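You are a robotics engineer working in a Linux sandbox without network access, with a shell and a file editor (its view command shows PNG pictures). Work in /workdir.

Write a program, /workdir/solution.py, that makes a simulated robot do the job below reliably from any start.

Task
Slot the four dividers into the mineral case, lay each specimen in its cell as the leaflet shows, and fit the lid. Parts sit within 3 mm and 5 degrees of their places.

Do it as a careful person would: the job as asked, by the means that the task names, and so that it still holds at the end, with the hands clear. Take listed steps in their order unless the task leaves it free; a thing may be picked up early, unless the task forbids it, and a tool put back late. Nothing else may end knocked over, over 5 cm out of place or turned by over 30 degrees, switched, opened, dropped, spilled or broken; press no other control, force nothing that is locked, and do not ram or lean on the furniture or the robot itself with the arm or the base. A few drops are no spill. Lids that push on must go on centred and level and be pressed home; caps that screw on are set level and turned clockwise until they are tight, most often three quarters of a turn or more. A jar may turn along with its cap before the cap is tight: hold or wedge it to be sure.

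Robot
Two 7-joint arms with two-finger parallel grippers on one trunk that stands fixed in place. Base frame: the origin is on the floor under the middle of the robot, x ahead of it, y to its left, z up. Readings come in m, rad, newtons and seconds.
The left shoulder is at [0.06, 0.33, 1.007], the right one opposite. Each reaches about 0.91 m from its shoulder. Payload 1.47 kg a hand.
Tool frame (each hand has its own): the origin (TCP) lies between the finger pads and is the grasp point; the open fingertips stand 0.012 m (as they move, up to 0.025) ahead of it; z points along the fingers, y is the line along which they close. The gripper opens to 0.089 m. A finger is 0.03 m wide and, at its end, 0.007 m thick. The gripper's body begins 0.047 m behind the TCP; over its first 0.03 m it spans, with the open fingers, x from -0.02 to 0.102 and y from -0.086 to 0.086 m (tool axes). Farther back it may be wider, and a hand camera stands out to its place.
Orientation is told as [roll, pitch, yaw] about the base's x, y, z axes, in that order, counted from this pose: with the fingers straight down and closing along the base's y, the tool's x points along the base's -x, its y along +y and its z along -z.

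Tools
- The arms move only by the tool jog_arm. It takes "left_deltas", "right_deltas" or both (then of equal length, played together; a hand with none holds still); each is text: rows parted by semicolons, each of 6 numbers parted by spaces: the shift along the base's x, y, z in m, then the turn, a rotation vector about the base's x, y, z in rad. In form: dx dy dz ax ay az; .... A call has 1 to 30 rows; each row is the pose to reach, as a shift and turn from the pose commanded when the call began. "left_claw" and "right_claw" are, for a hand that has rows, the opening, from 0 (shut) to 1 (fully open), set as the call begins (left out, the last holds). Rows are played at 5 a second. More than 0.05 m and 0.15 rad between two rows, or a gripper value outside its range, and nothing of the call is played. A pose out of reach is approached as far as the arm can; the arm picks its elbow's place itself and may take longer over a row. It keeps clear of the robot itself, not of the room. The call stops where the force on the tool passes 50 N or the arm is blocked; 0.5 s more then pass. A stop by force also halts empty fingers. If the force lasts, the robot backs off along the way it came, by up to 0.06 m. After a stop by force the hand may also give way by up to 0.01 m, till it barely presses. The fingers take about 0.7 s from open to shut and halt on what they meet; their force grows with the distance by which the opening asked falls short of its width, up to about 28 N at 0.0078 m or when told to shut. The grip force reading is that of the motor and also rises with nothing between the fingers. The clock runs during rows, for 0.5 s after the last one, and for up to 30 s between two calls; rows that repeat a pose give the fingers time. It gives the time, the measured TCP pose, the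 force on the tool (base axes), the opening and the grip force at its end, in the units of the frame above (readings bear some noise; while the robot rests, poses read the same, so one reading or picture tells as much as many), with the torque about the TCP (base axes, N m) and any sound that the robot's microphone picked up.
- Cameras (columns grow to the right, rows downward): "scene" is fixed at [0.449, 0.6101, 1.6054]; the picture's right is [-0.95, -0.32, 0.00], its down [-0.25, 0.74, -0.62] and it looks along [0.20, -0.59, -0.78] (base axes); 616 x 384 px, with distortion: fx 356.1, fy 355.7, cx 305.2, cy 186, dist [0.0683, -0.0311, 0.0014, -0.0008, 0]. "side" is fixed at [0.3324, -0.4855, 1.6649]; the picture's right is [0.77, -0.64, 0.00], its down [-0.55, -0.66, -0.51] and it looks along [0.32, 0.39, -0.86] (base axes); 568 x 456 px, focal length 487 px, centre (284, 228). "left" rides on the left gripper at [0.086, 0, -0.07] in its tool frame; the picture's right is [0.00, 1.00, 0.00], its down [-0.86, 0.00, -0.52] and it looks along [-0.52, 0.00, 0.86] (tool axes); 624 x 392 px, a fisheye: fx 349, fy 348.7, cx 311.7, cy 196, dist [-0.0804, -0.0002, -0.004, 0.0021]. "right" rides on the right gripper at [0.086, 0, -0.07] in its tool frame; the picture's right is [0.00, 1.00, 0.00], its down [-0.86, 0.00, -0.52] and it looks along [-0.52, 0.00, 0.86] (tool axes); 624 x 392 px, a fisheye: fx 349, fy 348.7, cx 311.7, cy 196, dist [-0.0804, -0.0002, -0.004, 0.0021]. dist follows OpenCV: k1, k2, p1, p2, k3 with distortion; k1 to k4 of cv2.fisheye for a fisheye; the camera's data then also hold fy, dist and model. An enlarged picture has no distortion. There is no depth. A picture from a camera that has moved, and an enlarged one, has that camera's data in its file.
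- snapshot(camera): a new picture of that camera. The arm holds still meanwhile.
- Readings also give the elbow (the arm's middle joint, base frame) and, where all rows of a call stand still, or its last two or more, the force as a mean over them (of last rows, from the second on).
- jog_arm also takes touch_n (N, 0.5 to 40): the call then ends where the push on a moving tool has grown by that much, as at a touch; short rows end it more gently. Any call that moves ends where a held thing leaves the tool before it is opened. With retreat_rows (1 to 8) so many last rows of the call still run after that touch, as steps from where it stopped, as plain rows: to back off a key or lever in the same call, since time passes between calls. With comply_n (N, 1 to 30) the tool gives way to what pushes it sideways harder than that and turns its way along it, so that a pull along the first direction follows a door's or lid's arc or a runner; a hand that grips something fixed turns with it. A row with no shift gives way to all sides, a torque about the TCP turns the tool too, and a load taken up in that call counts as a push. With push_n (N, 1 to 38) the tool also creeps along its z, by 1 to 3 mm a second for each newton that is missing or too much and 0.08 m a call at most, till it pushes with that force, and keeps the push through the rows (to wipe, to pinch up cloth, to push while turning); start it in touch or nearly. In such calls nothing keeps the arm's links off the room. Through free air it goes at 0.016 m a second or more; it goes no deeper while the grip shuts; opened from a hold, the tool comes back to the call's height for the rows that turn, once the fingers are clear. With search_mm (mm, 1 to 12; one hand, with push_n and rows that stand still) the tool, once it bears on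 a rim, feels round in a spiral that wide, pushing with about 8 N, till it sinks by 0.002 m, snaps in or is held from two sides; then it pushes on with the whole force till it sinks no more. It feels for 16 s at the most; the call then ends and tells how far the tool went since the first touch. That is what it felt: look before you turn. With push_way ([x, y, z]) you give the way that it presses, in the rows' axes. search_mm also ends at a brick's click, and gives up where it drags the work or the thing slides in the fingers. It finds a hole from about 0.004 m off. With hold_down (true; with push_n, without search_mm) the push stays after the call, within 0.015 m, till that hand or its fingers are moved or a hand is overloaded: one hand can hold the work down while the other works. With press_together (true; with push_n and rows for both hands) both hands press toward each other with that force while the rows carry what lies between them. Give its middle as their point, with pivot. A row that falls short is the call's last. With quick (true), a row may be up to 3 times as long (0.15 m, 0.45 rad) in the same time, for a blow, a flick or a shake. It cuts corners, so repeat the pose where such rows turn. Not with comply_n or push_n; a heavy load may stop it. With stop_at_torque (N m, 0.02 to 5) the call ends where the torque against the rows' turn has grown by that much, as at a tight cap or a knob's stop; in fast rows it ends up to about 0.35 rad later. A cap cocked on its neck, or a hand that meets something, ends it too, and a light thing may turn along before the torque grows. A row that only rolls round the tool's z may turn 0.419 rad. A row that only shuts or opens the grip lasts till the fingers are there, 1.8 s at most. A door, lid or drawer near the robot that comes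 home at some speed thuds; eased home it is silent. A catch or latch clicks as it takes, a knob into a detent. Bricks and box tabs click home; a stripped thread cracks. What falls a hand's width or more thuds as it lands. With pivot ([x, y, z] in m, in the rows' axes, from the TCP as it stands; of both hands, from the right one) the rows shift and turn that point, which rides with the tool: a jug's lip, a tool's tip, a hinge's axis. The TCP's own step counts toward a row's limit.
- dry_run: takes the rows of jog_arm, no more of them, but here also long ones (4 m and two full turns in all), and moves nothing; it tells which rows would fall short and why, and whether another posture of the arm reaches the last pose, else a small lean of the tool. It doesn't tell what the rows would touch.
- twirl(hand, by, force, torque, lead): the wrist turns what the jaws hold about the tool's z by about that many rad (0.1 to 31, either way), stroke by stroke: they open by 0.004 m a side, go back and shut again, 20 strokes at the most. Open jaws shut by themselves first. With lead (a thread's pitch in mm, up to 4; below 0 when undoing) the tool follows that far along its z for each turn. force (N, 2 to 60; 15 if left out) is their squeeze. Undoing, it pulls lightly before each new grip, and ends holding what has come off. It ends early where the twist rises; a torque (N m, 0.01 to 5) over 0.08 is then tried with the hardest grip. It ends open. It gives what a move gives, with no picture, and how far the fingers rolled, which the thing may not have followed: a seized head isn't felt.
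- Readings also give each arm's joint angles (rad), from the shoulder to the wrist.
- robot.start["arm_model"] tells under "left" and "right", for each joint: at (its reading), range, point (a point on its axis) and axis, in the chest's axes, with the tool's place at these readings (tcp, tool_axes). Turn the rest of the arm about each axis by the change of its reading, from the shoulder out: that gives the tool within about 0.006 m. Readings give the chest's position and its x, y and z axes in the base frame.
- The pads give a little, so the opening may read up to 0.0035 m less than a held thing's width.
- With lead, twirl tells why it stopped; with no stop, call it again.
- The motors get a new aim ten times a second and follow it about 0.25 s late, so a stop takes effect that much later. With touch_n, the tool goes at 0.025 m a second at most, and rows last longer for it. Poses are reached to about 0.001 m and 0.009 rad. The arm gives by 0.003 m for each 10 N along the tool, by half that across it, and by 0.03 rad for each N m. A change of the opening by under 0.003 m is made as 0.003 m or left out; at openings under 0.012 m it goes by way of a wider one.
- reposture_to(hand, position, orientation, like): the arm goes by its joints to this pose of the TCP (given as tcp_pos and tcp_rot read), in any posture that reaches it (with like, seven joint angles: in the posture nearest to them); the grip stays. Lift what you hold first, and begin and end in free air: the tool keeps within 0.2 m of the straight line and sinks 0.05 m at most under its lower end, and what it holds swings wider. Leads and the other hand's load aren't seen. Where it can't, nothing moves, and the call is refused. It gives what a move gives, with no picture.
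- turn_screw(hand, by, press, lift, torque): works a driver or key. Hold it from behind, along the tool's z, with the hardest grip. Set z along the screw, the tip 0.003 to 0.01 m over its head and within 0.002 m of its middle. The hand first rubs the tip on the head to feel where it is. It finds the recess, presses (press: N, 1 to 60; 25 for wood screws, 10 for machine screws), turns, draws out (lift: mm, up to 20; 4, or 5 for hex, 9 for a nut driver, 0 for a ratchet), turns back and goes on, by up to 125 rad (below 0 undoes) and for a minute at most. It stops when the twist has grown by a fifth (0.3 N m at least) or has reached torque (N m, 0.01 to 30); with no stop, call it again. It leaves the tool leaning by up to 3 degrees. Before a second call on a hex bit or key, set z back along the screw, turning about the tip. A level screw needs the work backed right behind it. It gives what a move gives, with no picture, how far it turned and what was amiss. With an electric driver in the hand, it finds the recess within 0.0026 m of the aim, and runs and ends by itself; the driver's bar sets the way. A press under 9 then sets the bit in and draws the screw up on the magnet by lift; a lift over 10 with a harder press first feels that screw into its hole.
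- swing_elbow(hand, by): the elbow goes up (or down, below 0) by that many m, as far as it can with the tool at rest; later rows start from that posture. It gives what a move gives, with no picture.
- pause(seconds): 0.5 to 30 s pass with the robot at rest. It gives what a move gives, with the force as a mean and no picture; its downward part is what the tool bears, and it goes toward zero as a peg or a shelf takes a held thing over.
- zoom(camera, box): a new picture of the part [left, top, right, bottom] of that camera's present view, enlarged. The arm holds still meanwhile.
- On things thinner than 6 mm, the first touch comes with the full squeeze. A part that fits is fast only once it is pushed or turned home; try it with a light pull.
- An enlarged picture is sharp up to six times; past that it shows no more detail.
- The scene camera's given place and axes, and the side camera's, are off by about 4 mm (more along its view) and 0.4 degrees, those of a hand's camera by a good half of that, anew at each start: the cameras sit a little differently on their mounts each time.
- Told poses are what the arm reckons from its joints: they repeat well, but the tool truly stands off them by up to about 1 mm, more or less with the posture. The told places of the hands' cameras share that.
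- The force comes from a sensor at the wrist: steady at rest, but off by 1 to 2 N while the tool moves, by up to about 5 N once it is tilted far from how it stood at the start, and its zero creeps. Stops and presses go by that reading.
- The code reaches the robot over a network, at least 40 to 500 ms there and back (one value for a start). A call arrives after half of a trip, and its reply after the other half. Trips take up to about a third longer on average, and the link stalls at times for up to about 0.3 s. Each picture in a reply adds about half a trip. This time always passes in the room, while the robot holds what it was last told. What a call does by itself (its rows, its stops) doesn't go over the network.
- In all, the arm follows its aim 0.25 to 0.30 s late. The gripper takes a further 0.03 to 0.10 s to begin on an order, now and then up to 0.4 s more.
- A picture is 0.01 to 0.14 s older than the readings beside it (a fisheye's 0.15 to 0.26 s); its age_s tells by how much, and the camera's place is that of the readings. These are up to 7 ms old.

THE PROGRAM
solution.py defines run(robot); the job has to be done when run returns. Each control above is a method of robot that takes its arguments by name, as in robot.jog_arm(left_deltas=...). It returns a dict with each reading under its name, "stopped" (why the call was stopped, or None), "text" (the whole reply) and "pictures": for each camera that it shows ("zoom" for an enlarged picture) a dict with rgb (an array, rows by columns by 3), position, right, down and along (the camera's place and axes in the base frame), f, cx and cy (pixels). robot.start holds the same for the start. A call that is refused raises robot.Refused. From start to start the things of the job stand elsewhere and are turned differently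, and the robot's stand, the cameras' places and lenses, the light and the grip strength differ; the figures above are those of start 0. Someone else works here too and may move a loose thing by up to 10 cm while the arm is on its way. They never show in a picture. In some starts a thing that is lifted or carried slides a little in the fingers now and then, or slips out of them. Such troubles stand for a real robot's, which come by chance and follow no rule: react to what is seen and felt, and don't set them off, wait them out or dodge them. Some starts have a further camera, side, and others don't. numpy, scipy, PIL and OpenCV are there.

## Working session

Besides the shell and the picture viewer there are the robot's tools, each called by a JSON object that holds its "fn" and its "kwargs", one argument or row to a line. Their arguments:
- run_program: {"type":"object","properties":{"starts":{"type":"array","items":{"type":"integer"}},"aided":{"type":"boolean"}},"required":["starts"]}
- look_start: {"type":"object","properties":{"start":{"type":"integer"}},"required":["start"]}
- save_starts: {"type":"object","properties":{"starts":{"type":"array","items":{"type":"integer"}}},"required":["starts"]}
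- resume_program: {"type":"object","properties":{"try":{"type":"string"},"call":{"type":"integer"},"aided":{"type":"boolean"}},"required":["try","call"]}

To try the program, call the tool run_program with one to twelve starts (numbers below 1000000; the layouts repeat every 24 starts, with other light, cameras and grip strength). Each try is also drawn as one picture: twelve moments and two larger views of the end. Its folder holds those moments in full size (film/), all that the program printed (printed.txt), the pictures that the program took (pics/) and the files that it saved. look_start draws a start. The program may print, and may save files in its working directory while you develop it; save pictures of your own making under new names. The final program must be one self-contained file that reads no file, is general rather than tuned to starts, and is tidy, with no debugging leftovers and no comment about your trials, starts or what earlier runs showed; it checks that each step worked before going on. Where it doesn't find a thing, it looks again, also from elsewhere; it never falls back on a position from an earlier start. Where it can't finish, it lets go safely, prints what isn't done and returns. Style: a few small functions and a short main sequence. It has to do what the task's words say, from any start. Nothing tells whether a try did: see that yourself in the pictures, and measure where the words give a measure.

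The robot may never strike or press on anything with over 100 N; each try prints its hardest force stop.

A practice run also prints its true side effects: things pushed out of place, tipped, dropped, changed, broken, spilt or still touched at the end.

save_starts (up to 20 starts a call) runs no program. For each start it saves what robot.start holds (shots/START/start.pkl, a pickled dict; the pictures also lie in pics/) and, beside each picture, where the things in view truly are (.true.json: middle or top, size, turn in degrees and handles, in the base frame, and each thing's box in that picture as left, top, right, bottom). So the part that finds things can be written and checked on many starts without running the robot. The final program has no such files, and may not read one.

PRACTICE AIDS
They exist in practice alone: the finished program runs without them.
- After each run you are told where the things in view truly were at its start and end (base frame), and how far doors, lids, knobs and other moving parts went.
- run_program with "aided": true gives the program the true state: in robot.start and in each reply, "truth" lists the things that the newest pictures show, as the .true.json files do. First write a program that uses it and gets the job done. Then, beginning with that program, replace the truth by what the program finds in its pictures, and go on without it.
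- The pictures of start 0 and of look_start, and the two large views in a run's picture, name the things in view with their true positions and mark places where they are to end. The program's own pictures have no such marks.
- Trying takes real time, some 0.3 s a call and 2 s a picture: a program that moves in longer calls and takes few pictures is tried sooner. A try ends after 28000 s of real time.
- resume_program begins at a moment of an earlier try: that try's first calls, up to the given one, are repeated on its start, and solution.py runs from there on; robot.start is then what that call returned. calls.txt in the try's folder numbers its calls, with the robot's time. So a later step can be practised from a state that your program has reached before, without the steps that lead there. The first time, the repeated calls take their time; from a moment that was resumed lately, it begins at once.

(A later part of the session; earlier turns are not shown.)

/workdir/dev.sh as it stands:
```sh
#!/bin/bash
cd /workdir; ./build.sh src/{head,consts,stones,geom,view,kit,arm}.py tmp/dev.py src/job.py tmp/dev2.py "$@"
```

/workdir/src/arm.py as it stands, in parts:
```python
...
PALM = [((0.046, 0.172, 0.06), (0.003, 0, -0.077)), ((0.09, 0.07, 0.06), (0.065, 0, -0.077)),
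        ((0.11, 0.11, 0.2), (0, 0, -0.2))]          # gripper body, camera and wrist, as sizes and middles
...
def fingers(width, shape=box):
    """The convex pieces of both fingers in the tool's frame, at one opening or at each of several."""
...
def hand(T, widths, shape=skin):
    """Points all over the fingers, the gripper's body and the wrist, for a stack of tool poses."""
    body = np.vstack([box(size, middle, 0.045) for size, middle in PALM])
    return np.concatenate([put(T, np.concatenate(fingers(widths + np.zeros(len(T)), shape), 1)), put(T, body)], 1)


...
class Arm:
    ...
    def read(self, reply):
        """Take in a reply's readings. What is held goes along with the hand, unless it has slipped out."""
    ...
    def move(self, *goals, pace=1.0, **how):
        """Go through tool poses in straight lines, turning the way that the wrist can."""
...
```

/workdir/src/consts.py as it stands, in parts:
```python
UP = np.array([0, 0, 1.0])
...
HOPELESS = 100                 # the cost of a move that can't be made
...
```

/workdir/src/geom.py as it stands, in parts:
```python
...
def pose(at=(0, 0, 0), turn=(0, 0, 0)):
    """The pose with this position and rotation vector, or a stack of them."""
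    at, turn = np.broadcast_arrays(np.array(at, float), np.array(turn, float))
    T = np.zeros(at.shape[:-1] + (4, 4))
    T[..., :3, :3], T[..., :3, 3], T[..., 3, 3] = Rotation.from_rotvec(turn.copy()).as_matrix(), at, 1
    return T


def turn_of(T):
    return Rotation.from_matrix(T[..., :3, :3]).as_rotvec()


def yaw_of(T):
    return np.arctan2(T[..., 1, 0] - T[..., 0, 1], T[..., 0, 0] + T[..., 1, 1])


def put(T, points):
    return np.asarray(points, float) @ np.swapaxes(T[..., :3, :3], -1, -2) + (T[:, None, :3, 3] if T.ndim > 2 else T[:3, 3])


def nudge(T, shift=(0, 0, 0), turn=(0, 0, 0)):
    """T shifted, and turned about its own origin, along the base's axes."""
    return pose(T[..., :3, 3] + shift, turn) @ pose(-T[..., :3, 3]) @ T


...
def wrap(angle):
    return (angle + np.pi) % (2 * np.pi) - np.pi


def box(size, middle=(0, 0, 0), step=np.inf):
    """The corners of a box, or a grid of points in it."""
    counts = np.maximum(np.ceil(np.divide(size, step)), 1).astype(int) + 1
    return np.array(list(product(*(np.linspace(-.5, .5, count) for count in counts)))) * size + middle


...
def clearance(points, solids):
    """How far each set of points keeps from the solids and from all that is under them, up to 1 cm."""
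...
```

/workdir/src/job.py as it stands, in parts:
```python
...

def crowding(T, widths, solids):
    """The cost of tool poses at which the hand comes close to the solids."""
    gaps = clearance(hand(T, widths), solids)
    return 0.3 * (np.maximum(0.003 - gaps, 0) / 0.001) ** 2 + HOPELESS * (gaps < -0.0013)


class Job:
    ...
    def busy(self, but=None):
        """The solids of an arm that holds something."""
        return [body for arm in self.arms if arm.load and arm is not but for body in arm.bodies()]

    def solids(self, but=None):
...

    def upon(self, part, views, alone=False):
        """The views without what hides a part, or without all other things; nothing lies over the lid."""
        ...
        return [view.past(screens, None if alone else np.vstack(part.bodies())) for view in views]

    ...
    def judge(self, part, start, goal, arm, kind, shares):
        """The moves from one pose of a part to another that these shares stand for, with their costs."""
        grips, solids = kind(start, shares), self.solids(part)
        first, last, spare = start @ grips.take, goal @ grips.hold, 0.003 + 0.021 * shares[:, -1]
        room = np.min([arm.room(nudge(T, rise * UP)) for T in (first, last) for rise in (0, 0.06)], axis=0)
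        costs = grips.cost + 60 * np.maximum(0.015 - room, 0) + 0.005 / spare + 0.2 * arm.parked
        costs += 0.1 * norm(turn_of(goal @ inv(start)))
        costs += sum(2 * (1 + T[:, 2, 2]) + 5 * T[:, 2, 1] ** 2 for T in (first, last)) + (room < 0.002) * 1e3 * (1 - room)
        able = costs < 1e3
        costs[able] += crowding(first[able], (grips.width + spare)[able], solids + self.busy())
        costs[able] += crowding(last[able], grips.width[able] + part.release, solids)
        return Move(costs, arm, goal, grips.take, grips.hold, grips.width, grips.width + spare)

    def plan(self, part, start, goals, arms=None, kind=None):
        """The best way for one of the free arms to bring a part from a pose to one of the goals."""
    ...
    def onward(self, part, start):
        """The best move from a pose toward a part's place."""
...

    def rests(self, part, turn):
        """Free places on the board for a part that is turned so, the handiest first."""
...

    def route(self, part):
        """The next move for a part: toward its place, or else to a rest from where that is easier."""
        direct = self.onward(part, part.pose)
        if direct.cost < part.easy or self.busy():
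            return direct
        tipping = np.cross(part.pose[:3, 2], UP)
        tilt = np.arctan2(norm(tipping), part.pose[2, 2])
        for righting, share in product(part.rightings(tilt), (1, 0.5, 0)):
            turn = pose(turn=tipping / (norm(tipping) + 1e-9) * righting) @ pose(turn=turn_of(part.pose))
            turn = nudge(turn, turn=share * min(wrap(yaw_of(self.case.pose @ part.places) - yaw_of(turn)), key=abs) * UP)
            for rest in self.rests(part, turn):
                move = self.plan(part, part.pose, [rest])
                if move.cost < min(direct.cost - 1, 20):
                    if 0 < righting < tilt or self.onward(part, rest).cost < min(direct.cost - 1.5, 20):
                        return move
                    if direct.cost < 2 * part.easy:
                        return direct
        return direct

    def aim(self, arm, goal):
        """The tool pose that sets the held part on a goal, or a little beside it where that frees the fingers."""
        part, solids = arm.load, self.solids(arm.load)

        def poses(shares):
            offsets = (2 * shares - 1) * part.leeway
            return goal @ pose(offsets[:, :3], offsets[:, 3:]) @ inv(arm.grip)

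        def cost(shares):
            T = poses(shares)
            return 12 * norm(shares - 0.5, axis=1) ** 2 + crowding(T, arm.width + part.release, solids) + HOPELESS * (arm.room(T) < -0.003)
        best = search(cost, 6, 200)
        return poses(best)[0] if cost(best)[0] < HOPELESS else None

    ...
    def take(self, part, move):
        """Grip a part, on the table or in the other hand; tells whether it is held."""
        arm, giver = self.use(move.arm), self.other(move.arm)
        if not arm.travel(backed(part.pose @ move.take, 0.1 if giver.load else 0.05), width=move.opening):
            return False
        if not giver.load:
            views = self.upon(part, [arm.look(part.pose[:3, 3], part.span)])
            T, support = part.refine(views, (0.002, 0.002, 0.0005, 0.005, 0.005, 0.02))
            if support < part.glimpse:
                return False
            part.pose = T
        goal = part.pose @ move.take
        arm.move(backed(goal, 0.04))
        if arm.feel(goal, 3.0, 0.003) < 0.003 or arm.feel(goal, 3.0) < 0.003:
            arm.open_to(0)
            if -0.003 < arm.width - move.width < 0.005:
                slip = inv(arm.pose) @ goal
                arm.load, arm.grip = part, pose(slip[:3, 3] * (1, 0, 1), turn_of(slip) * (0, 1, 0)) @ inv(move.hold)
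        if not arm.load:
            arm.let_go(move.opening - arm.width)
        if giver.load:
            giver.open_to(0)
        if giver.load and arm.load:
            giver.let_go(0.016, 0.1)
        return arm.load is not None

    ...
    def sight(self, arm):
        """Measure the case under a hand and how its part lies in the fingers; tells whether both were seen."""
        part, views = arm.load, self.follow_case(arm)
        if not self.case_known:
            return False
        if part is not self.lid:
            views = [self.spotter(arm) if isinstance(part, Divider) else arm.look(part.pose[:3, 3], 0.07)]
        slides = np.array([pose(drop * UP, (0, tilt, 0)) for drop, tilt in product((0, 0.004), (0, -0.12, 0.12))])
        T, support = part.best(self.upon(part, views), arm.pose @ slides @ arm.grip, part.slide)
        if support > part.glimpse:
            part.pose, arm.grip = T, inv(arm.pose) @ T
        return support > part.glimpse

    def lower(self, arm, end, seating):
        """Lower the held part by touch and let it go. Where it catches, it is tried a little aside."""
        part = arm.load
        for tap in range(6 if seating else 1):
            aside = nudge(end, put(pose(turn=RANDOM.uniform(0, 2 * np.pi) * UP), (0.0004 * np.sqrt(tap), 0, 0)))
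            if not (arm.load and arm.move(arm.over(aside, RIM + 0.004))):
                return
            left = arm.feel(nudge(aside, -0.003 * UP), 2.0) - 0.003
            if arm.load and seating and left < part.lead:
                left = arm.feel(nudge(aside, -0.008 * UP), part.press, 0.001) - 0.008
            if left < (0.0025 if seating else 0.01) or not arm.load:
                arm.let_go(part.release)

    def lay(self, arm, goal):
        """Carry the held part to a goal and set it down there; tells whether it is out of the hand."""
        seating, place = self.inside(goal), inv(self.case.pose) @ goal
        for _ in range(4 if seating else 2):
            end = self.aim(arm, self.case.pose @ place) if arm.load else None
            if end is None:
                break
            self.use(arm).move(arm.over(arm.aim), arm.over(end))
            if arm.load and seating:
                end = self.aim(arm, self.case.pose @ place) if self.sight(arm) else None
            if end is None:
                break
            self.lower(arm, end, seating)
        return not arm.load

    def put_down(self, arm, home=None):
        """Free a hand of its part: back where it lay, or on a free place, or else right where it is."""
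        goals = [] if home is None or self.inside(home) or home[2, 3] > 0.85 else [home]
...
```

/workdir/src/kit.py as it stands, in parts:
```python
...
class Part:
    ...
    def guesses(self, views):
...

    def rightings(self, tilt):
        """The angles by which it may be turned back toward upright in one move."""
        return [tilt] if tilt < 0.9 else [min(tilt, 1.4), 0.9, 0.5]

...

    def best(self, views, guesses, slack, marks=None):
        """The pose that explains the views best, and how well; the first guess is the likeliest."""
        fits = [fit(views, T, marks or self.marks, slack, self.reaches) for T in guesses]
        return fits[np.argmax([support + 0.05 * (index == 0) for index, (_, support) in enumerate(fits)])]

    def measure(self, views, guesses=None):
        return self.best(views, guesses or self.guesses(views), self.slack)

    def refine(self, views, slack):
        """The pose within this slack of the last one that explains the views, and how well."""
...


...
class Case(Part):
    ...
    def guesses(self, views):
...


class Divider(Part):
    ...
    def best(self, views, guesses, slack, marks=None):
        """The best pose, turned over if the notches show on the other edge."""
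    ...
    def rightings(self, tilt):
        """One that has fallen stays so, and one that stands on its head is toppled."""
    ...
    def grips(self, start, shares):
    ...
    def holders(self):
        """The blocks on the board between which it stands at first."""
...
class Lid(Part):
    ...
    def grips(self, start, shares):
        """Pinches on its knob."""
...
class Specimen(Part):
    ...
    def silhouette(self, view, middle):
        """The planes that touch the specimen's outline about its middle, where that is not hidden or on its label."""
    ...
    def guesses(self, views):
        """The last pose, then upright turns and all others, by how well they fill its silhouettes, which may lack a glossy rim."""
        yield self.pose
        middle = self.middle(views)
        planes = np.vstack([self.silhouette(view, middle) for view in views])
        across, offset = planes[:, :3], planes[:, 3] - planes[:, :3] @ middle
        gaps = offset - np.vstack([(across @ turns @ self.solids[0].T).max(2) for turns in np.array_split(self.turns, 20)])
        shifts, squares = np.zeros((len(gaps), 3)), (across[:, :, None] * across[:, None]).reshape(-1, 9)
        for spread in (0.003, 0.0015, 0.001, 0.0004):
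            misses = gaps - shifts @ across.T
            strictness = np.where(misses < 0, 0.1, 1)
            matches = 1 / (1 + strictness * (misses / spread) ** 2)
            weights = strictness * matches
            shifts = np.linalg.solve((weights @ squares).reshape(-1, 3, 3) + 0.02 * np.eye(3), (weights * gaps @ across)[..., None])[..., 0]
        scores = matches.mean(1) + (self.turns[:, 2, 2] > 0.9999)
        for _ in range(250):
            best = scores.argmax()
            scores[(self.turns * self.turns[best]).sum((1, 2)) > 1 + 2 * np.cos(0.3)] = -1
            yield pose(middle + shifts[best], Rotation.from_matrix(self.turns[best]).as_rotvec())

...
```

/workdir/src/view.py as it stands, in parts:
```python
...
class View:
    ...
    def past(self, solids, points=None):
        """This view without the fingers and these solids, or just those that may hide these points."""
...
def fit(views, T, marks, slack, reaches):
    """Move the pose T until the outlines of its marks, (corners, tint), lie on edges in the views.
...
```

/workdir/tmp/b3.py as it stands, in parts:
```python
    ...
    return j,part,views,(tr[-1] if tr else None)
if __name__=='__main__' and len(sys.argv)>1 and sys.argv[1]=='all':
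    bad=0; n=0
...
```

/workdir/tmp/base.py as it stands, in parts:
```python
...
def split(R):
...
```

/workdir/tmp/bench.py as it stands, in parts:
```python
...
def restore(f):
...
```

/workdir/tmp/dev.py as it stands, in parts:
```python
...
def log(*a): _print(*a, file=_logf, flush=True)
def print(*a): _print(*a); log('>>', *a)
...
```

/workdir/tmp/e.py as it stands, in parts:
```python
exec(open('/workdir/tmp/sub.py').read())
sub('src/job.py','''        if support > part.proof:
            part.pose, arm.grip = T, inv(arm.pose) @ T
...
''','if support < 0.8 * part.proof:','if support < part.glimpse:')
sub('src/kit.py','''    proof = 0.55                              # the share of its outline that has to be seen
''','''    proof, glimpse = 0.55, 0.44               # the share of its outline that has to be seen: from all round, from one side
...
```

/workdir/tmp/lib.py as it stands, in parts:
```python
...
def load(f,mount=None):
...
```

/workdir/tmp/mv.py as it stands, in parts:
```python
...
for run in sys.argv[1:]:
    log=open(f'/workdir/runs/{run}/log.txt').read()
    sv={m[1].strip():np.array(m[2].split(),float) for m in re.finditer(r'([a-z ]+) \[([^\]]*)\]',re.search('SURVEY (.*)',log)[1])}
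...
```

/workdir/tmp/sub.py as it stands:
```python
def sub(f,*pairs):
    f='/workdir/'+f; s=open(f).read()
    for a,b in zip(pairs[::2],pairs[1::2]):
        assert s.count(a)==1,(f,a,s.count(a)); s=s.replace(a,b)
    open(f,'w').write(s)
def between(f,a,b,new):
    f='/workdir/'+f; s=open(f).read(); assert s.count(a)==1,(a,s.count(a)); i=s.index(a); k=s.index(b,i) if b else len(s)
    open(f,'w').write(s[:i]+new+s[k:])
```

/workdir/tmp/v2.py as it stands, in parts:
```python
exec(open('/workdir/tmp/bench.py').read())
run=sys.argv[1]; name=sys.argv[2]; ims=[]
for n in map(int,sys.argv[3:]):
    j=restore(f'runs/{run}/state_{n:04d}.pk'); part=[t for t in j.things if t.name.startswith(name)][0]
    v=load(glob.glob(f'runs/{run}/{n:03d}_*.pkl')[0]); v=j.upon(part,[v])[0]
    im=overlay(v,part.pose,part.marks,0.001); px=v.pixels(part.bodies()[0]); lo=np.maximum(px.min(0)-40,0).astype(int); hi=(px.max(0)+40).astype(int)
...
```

```bash
cd /workdir && cat tmp/lib.py | head -40; cat > tmp/b5.py <<'E'
exec(open('/workdir/tmp/bench.py').read())
rng=np.random.default_rng(1)
def sights():
    for run in sorted(os.listdir('runs')):
        if run<'018' or not os.path.exists(f'runs/{run}/log.txt'): continue
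        txt=open(f'runs/{run}/log.txt').read()
        for m in re.finditer(r'look (\d+) sight\S*\n(?:  refine case.*\n)  best (\w+ \w+ divider) .* support (\S+) d \[(.*?)\] \[(.*?)\].*\nSIGHT \w+ \w+ divider (\w+) .*?(TRUE \[(.*?)\] yaw (\S+) tilt (\d+))',txt):
            n=int(m[1]); j=restore(f'runs/{run}/state_{n:04d}.pk'); part=[t for t in j.things if t.name==m[2]][0]
            d=np.array(m[4].split(),float)/1e3; r=np.radians(np.array(m[5].split(),float))
            prior=nudge(part.pose,-d,-r) if m[6]=='True' else part.pose
            v=load(glob.glob(f'runs/{run}/{n:03d}_*.pkl')[0]); h=load(glob.glob(f'runs/{run}/{n-1:03d}_*.pkl')[0]).raw
            bodies=[put(h['tool'],p) for p in fingers(h['width'])+[box(*q) for q in PALM]]
            v=v.past(bodies,prior[None,:3,3]-0.02*UP)
            T,s=j.case.refine(j.upon(j.case,[v]),(0.003,0.003,0.003,0.002,0.002,0.004))
            if s>0.5: v.camera=j.case.pose@inv(T)@v.camera
            yield run,n,j,part,prior,h['tool'],v,np.array(m[8].split(','),float),int(m[10]),float(m[3])
def old(part,views,tool,grip):
    slides=np.array([pose(drop*UP,(0,tilt,0)) for drop,tilt in product((0,0.004),(0,-0.12,0.12))])
    return part.best(views,tool@slides@grip,part.slide)
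def new(part,views,tool,grip,k=2,bonus=0.05,drops=(0,0.004,0.008),tilts=(0,-0.04,0.04,-0.08,0.08,-0.12,0.12)):
    slides=np.array([pose(drop*UP,(0,tilt,0)) for drop,tilt in product(drops,tilts)])
    fits=[fit(views,T,part.marks,part.slide,part.reaches[k:]) for T in tool@slides@grip]
    return fits[np.argmax([s+bonus*(i==0) for i,(_,s) in enumerate(fits)])]
def near(part,views,tool,grip):
    T0=tool@grip
    slides=np.array([pose(drop*UP,(0,tilt,0)) for drop,tilt in product((0,0.004,0.008),(0,-0.04,0.04,-0.08,0.08,-0.12,0.12))])
    fits=[fit(views,T,part.marks,part.slide,part.reaches[2:]) for T in tool@slides@grip]
    return max(fits,key=lambda f:f[1]-30*max(f[0][2,3]-T0[2,3],0)-5*abs(f[0][2,3]-T0[2,3]))
if __name__=='__main__':
    res=[]
    for run,n,j,part,prior,tool,v,true,tilt,s0 in sights():
        part.pose=prior; views=j.upon(part,[v]); row=[]
        for trial in range(3):
            g=inv(tool)@prior
            if trial: g=pose(-rng.uniform(0,0.006)*UP,(0,rng.uniform(-0.1,0.1),0))@g
            for f in (old,new,near):
                T,s=f(part,views,tool,g); pitch=np.degrees(np.arcsin(T[2,0]))
                row.append(((T[2,3]-true[2])*1e3,abs(pitch)-tilt,s))
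        row=np.array(row); res.append(row)
        if (abs(row[:,0])>2).any() or (abs(row[:,1])>1.5).any() or (row[:,2]<0.44).any(): print(run,n,part.name[:10],'prior %.1f'%((prior[2,3]-true[2])*1e3),' | '.join('%.1f %.1f %.2f'%tuple(r) for r in row),flush=True)
    res=np.array(res); print(len(res),'bad',((abs(res[...,0])>2)|(abs(res[...,1])>1.5)).sum(0),'low',(res[...,2]<0.44).sum(0))
E
time python3 tmp/b5.py
```

```text
import pickle,os,time,glob,sys
for f in ('head','consts','stones','geom','view','kit','arm'): exec(open(f'/workdir/src/{f}.py').read())
np.set_printoptions(suppress=True, linewidth=200, legacy='1.25')
def load(f,mount=None):
    p=pickle.load(open(f,'rb')); p['rgb']=cv2.imdecode(p['png'],1)[:,:,::-1]
    v=View(p,p['mount'] if mount is None else mount,[put(p['tool'],piece) for piece in fingers(p['width'])]); v.raw=p; v.name=f
    return v
def bgr(v): return np.ascontiguousarray(v.raw['rgb'][:,:,::-1])
def grid(ims,cols,out,scale=1):
    h=max(i.shape[0] for i in ims); w=max(i.shape[1] for i in ims); o=[]
    for i in ims:
        c=np.zeros((h,w,3),np.uint8); c[:i.shape[0],:i.shape[1]]=i; o.append(c)
    while len(o)%cols: o.append(np.zeros_like(o[0]))
    g=np.vstack([np.hstack(o[i:i+cols]) for i in range(0,len(o),cols)])
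    cv2.imwrite(out,cv2.resize(g,None,fx=scale,fy=scale,interpolation=cv2.INTER_AREA if scale<=1 else cv2.INTER_CUBIC))
def label(im,t,s=0.8): cv2.putText(im,t,(4,int(28*s)),0,s,(0,255,255),2 if s>.7 else 1,cv2.LINE_AA); return im
def overlay(v,T,bodies,reach=0.001,im=None,pts=True):
    if im is None:
        im=bgr(v); im[v.free==0]//=2
    for c,t in bodies:
        h=cv2.convexHull((v.pixels(put(T,c))*16).clip(-1e6,1e6).astype(np.int32))
        cv2.polylines(im,[h],True,(0,255,0),1,cv2.LINE_AA,4)
        if pts:
            _,f,n,cl=edges(v,T,c,t,reach)
            for q,k in zip(f,cl): cv2.circle(im,tuple((q*16).astype(int)),24,(0,0,255) if k>.3 else (255,0,255),-1,cv2.LINE_AA,4)
    return im
def kit():
    return [Board(),Case(),Lid(),Divider('long divider 1',.207,(.03,0),np.pi/2),Divider('long divider 2',.207,(-.03,0),np.pi/2),Divider('short divider 1',.183,(0,.034),0),Divider('short divider 2',.183,(0,-.034),0)]+[Specimen(n,c) for n,c in zip(SPECIMENS,Case.cells)]
022_start19 50 left short prior -0.2 -1.0 0.2 0.75 | -1.0 0.2 0.73 | -1.0 0.2 0.73 | -1.0 0.2 0.75 | -1.0 0.2 0.73 | -1.0 0.2 0.73 | -1.0 0.2 0.75 | -2.6 1.2 0.56 | -2.6 1.2 0.56
022_start20 35 near long  prior -0.0 0.9 0.2 0.80 | 1.0 0.1 0.80 | 1.0 0.1 0.80 | 3.3 1.3 0.64 | 1.1 0.0 0.80 | 1.1 0.0 0.80 | 0.9 0.2 0.80 | 0.9 0.2 0.80 | 0.9 0.2 0.80
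023_start21 53 near long  prior -0.5 0.1 0.1 0.71 | 0.1 0.1 0.71 | 0.1 0.1 0.71 | 0.1 0.1 0.71 | 2.1 1.4 0.62 | 2.1 1.4 0.62 | 2.1 1.4 0.62 | 0.1 0.1 0.71 | 0.1 0.1 0.71
023_start24 23 far long d prior 0.2 2.4 3.2 0.43 | 0.8 0.3 0.86 | 0.8 0.3 0.86 | -0.0 2.8 0.41 | 0.8 0.3 0.86 | 0.8 0.3 0.86 | 0.8 0.3 0.75 | 0.9 0.2 0.75 | 0.9 0.2 0.75
023_start25 47 near long  prior 0.7 3.8 0.0 0.71 | 0.7 0.1 0.87 | 0.7 0.1 0.88 | 3.9 0.1 0.73 | 0.8 0.1 0.87 | 0.8 0.1 0.87 | 3.9 0.1 0.71 | 0.7 0.1 0.88 | 0.7 0.1 0.88
023_start25 50 near long  prior 3.6 7.1 0.3 0.67 | 0.7 0.4 0.85 | 0.7 0.4 0.85 | 7.6 0.2 0.69 | 0.7 0.4 0.85 | 0.7 0.4 0.85 | 7.1 0.2 0.67 | 0.7 0.4 0.84 | 0.7 0.4 0.84
023_start25 57 near long  prior 0.8 0.9 0.4 0.90 | 1.0 0.4 0.90 | 1.0 0.4 0.90 | 1.4 0.1 0.83 | 1.0 0.4 0.92 | 1.0 0.4 0.92 | 4.9 2.0 0.62 | 1.0 0.4 0.92 | 1.0 0.4 0.92
023_start25 60 near long  prior 3.9 6.2 0.4 0.69 | -0.0 0.5 0.85 | -0.0 0.5 0.85 | 6.2 0.4 0.69 | 0.4 0.2 0.81 | 0.4 0.2 0.81 | 6.1 0.4 0.69 | 0.4 0.2 0.81 | 0.4 0.2 0.81
023_start26 72 left short prior 4.1 2.0 0.2 0.91 | 2.0 0.2 0.80 | 2.0 0.2 0.80 | 2.0 0.2 0.85 | 2.0 0.2 0.80 | 2.0 0.2 0.80 | 2.0 0.2 0.83 | 2.0 0.2 0.80 | 2.0 0.2 0.80
023_start26 84 right shor prior 0.6 2.0 0.6 0.82 | 2.0 0.6 0.82 | 2.0 0.6 0.82 | 2.0 0.6 0.82 | 2.0 0.6 0.82 | 2.0 0.6 0.82 | 2.0 0.6 0.82 | 2.0 0.6 0.82 | 2.0 0.6 0.82
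023_start27 51 left short prior 0.1 -0.2 0.5 0.74 | -0.2 0.5 0.75 | -0.2 0.5 0.75 | -0.2 0.5 0.74 | 1.2 1.6 0.51 | 1.2 1.6 0.51 | -0.2 0.5 0.74 | -0.2 0.5 0.75 | -0.2 0.5 0.75
120 bad [5 2 2 5 4 4 6 3 3] low [1 0 0 1 0 0 0 0 0]
real	1m22.518s
user	1m21.075s
sys	0m0.685s
```

```bash
cd /workdir && cat > tmp/b6.py <<'E'
exec(open('/workdir/tmp/b5.py').read().split("if __name__")[0])
def others(kind):
    for run in sorted(os.listdir('runs')):
        if run<'021' or not os.path.exists(f'runs/{run}/log.txt'): continue
        txt=open(f'runs/{run}/log.txt').read()
        for m in re.finditer(r'look (\d+) sight\S*\n(?:  refine case.*\n)?  best (\w+) \[.* support (\S+) d \[(.*?)\] \[(.*?)\].*\nSIGHT \w+ (True) .*?(TRUE \[(.*?)\] yaw (\S+) tilt (\d+))',txt):
            if (m[2]=='lid')!=(kind=='lid'): continue
            n=int(m[1]); j=restore(f'runs/{run}/state_{n:04d}.pk'); part=[t for t in j.things if t.name==m[2]][0]
            d=np.array(m[4].split(),float)/1e3; r=np.radians(np.array(m[5].split(),float))
            vs=[load(glob.glob(f'runs/{run}/{k:03d}_*.pkl')[0]) for k in ((n-1,n) if kind=='lid' else (n,))]
            yield run,n,j,part,nudge(part.pose,-d,-r),vs[-1].raw['tool'],vs,np.array(m[8].split(','),float),int(m[10]),float(m[9])
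def new(part,views,tool,grip):
    slides=np.array([pose(drop*UP,(0,tilt,0)) for drop,tilt in product((0,0.003,0.006),(0,-.03,.03,-.06,.06,-.09,.09,-.12,.12))])
    fits=[fit(views,T,part.marks,part.slide,[r for r in part.reaches if r<=0.003]) for T in tool@slides@grip]
    return fits[np.argmax([s+0.05*(i==0) for i,(_,s) in enumerate(fits)])]
kind=sys.argv[1]; res=[]
for run,n,j,part,prior,tool,v,true,tilt,yaw in (sights() if kind=='div' else others(kind)):
    part.pose=prior; views=j.upon(part,v if isinstance(v,list) else [v]); row=[]
    if kind=='lid': true=true-(0,0,0.003)
    for trial in range(2):
        g=inv(tool)@prior
        if trial: g=pose(-rng.uniform(0,0.006)*UP,(0,rng.uniform(-0.1,0.1),0))@g
        for f in (old,new):
            T,s=f(part,views,tool,g)
            row.append((norm((T[:2,3]-true[:2]))*1e3,(T[2,3]-true[2])*1e3,np.degrees(np.arccos(min(1,T[2,2])))-tilt,0 if kind=='div' else np.degrees(wrap(2*(yaw_of(T)-np.radians(yaw)))/2),s))
    row=np.array(row); res.append(row)
res=np.array(res); print(kind,len(res)); print('rms\n',np.sqrt((res**2).mean(0)).round(2),'\nmax\n',abs(res).max(0).round(1),'min support',res[...,4].min(0).round(2))
E
(python3 tmp/b6.py div > tmp/o1.txt 2>&1 &  python3 tmp/b6.py lid; python3 tmp/b6.py stone; wait); cat tmp/o1.txt
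```

```text
lid 8
rms
 [[0.82 0.79 0.36 0.38 0.67]
 [0.81 0.8  0.36 0.38 0.67]
 [0.71 0.78 0.35 0.38 0.66]
 [0.71 0.78 0.37 0.39 0.68]] 
max
 [[1.4 1.3 0.8 0.6 0.7]
 [1.4 1.3 0.7 0.6 0.7]
 [1.  1.3 0.8 0.6 0.7]
 [1.  1.3 0.8 0.6 0.7]] min support [0.62 0.57 0.59 0.64]
stone 108
rms
 [[1.29 0.57 1.21 0.97 0.78]
 [1.3  0.59 0.81 0.8  0.78]
 [1.34 0.69 0.78 0.71 0.78]
 [1.36 0.74 0.91 0.76 0.78]] 
max
 [[ 3.7  1.7 11.1  7.6  0.9]
 [ 3.7  2.1  6.1  4.7  0.9]
 [ 3.8  3.5  5.1  3.5  0.9]
 [ 4.5  4.   6.7  4.1  0.9]] min support [0.37 0.4  0.42 0.42]
div 120
rms
 [[5.28 1.24 0.47 0.   0.85]
 [5.77 0.78 0.33 0.   0.86]
 [5.28 1.34 0.37 0.   0.85]
 [5.45 1.05 0.33 0.   0.86]] 
max
 [[56.   7.1  3.3  0.   1. ]
 [59.6  2.   0.8  0.   1. ]
 [56.   7.1  1.4  0.   1. ]
 [55.9  7.6  0.8  0.   1. ]] min support [0.43 0.57 0.61 0.53]
```

```bash
cd /workdir && mkdir -p old/src7 && cp src/* old/src7/ && python3 - <<'E'
exec(open('/workdir/tmp/sub.py').read())
sub('src/job.py',
'''def crowding(T, widths, solids):
    """The cost of tool poses at which the hand comes close to the solids."""
    gaps = clearance(hand(T, widths), solids)
''','''def crowding(T, widths, spare, solids):
    """The cost of tool poses at which the hand comes close to the solids, as it holds a part or is open by so much more."""
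    gaps = np.minimum(clearance(hand(T, widths), solids), clearance(hand(T, widths + spare), solids))
''',
"0.003 + 0.021 * shares[:, -1]", "0.003 + 0.013 * shares[:, -1]",
"crowding(first[able], (grips.width + spare)[able], solids + self.busy())","crowding(first[able], grips.width[able], spare[able], solids + self.busy())",
"crowding(last[able], grips.width[able] + part.release, solids)","crowding(last[able], grips.width[able], part.release, solids)",
"crowding(T, arm.width + part.release, solids)","crowding(T, arm.width, part.release, solids)",
"if -0.003 < arm.width - move.width < 0.005:","if -0.002 < arm.width - move.width < 0.0015:",
'''        slides = np.array([pose(drop * UP, (0, tilt, 0)) for drop, tilt in product((0, 0.004), (0, -0.12, 0.12))])
        T, support = part.best(self.upon(part, views), arm.pose @ slides @ arm.grip, part.slide)
''','''        slides = [pose(drop * UP, (0, tilt, 0)) for drop in (0, 0.003, 0.006) for tilt in sorted(0.03 * np.arange(-4, 5), key=abs)]
        T, support = part.best(self.upon(part, views), arm.pose @ np.array(slides) @ arm.grip, part.slide, part.marks, 0.003)
''',
"if left < (0.0025 if seating else 0.01) or not arm.load:","if left < (max(0.0025, part.lead / 3) if seating else 0.01) or not arm.load:",
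)
sub('src/kit.py',
'''    def best(self, views, guesses, slack, marks=None):
        """The pose that explains the views best, and how well; the first guess is the likeliest."""
        fits = [fit(views, T, marks or self.marks, slack, self.reaches) for T in guesses]
''','''    def best(self, views, guesses, slack, marks, scope=1):
        """The pose near one of the guesses that explains the views best, and how well; the first guess is the likeliest."""
        fits = [fit(views, T, marks, slack, [reach for reach in self.reaches if reach <= scope]) for T in guesses]
''',
"return self.best(views, guesses or self.guesses(views), self.slack)","return self.best(views, guesses or self.guesses(views), self.slack, self.marks)",
'''    def best(self, views, guesses, slack, marks=None):
        """The best pose, turned over if the notches show on the other edge."""
        T, support = super().best(views, guesses, slack, marks)''','''    def best(self, views, *how):
        """The best pose, turned over if the notches show on the other edge."""
        T, support = super().best(views, *how)''',
'''        planes = np.vstack([self.silhouette(view, middle) for view in views])
''','''        planes = np.vstack([self.silhouette(view, middle) for view in views])
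        if len(planes) < 10:
            return
''',
"return [tilt] if tilt < 0.9 else [min(tilt, 1.4), 0.9, 0.5]","return [tilt, 0] if tilt < 0.9 else [min(tilt, 1.4), 0.9, 0.5, 0]",
)
E
grep -n "righting" src/*.py
```

```text
src/job.py:226:        for righting, share in product(part.rightings(tilt), (1, 0.5, 0)):
src/job.py:227:            turn = pose(turn=tipping / (norm(tipping) + 1e-9) * righting) @ pose(turn=turn_of(part.pose))
src/job.py:232:                    if 0 < righting < tilt or self.onward(part, rest).cost < min(direct.cost - 1.5, 20):
src/kit.py:40:    def rightings(self, tilt):
src/kit.py:170:    def rightings(self, tilt):
```

```bash
cd /workdir && python3 - <<'E'
exec(open('/workdir/tmp/sub.py').read())
between('src/job.py','    def route(self, part):','    def aim(self','''    def route(self, part):
        """The next move for a part: toward its place, or else to a rest from where that is easier, or to any rest."""
        choice = direct = self.onward(part, part.pose)
        if direct.cost < part.easy or self.busy():
            return direct
        tipping = np.cross(part.pose[:3, 2], UP)
        tilt = np.arctan2(norm(tipping), part.pose[2, 2])
        for righting, share in product(part.rightings(tilt), (1, 0.5, 0)):
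            turn = pose(turn=tipping / (norm(tipping) + 1e-9) * righting) @ pose(turn=turn_of(part.pose))
            turn = nudge(turn, turn=share * min(wrap(yaw_of(self.case.pose @ part.places) - yaw_of(turn)), key=abs) * UP)
            for rest in self.rests(part, turn):
                move = self.plan(part, part.pose, [rest])
                if move.cost < min(direct.cost - 1, 20):
                    if 0.4 < righting < tilt or self.onward(part, rest).cost < min(direct.cost - 1.5, 20):
                        return move
                    if direct.cost < 2 * part.easy:
                        return direct
                    if choice.cost > HOPELESS:
                        choice = move
        return choice

''')
sub('src/job.py','''            self.lower(arm, end, seating)
        return not arm.load
''','''            self.lower(arm, end, seating)
        if arm.load and not seating:
            self.holders.append(put(goal, box((0.03, 0.03, 0.03))))
        return not arm.load
''')
E
cp tmp/x3.py tmp/x4.py; ./dev.sh tmp/x3.py
```

```text
(no output)
```

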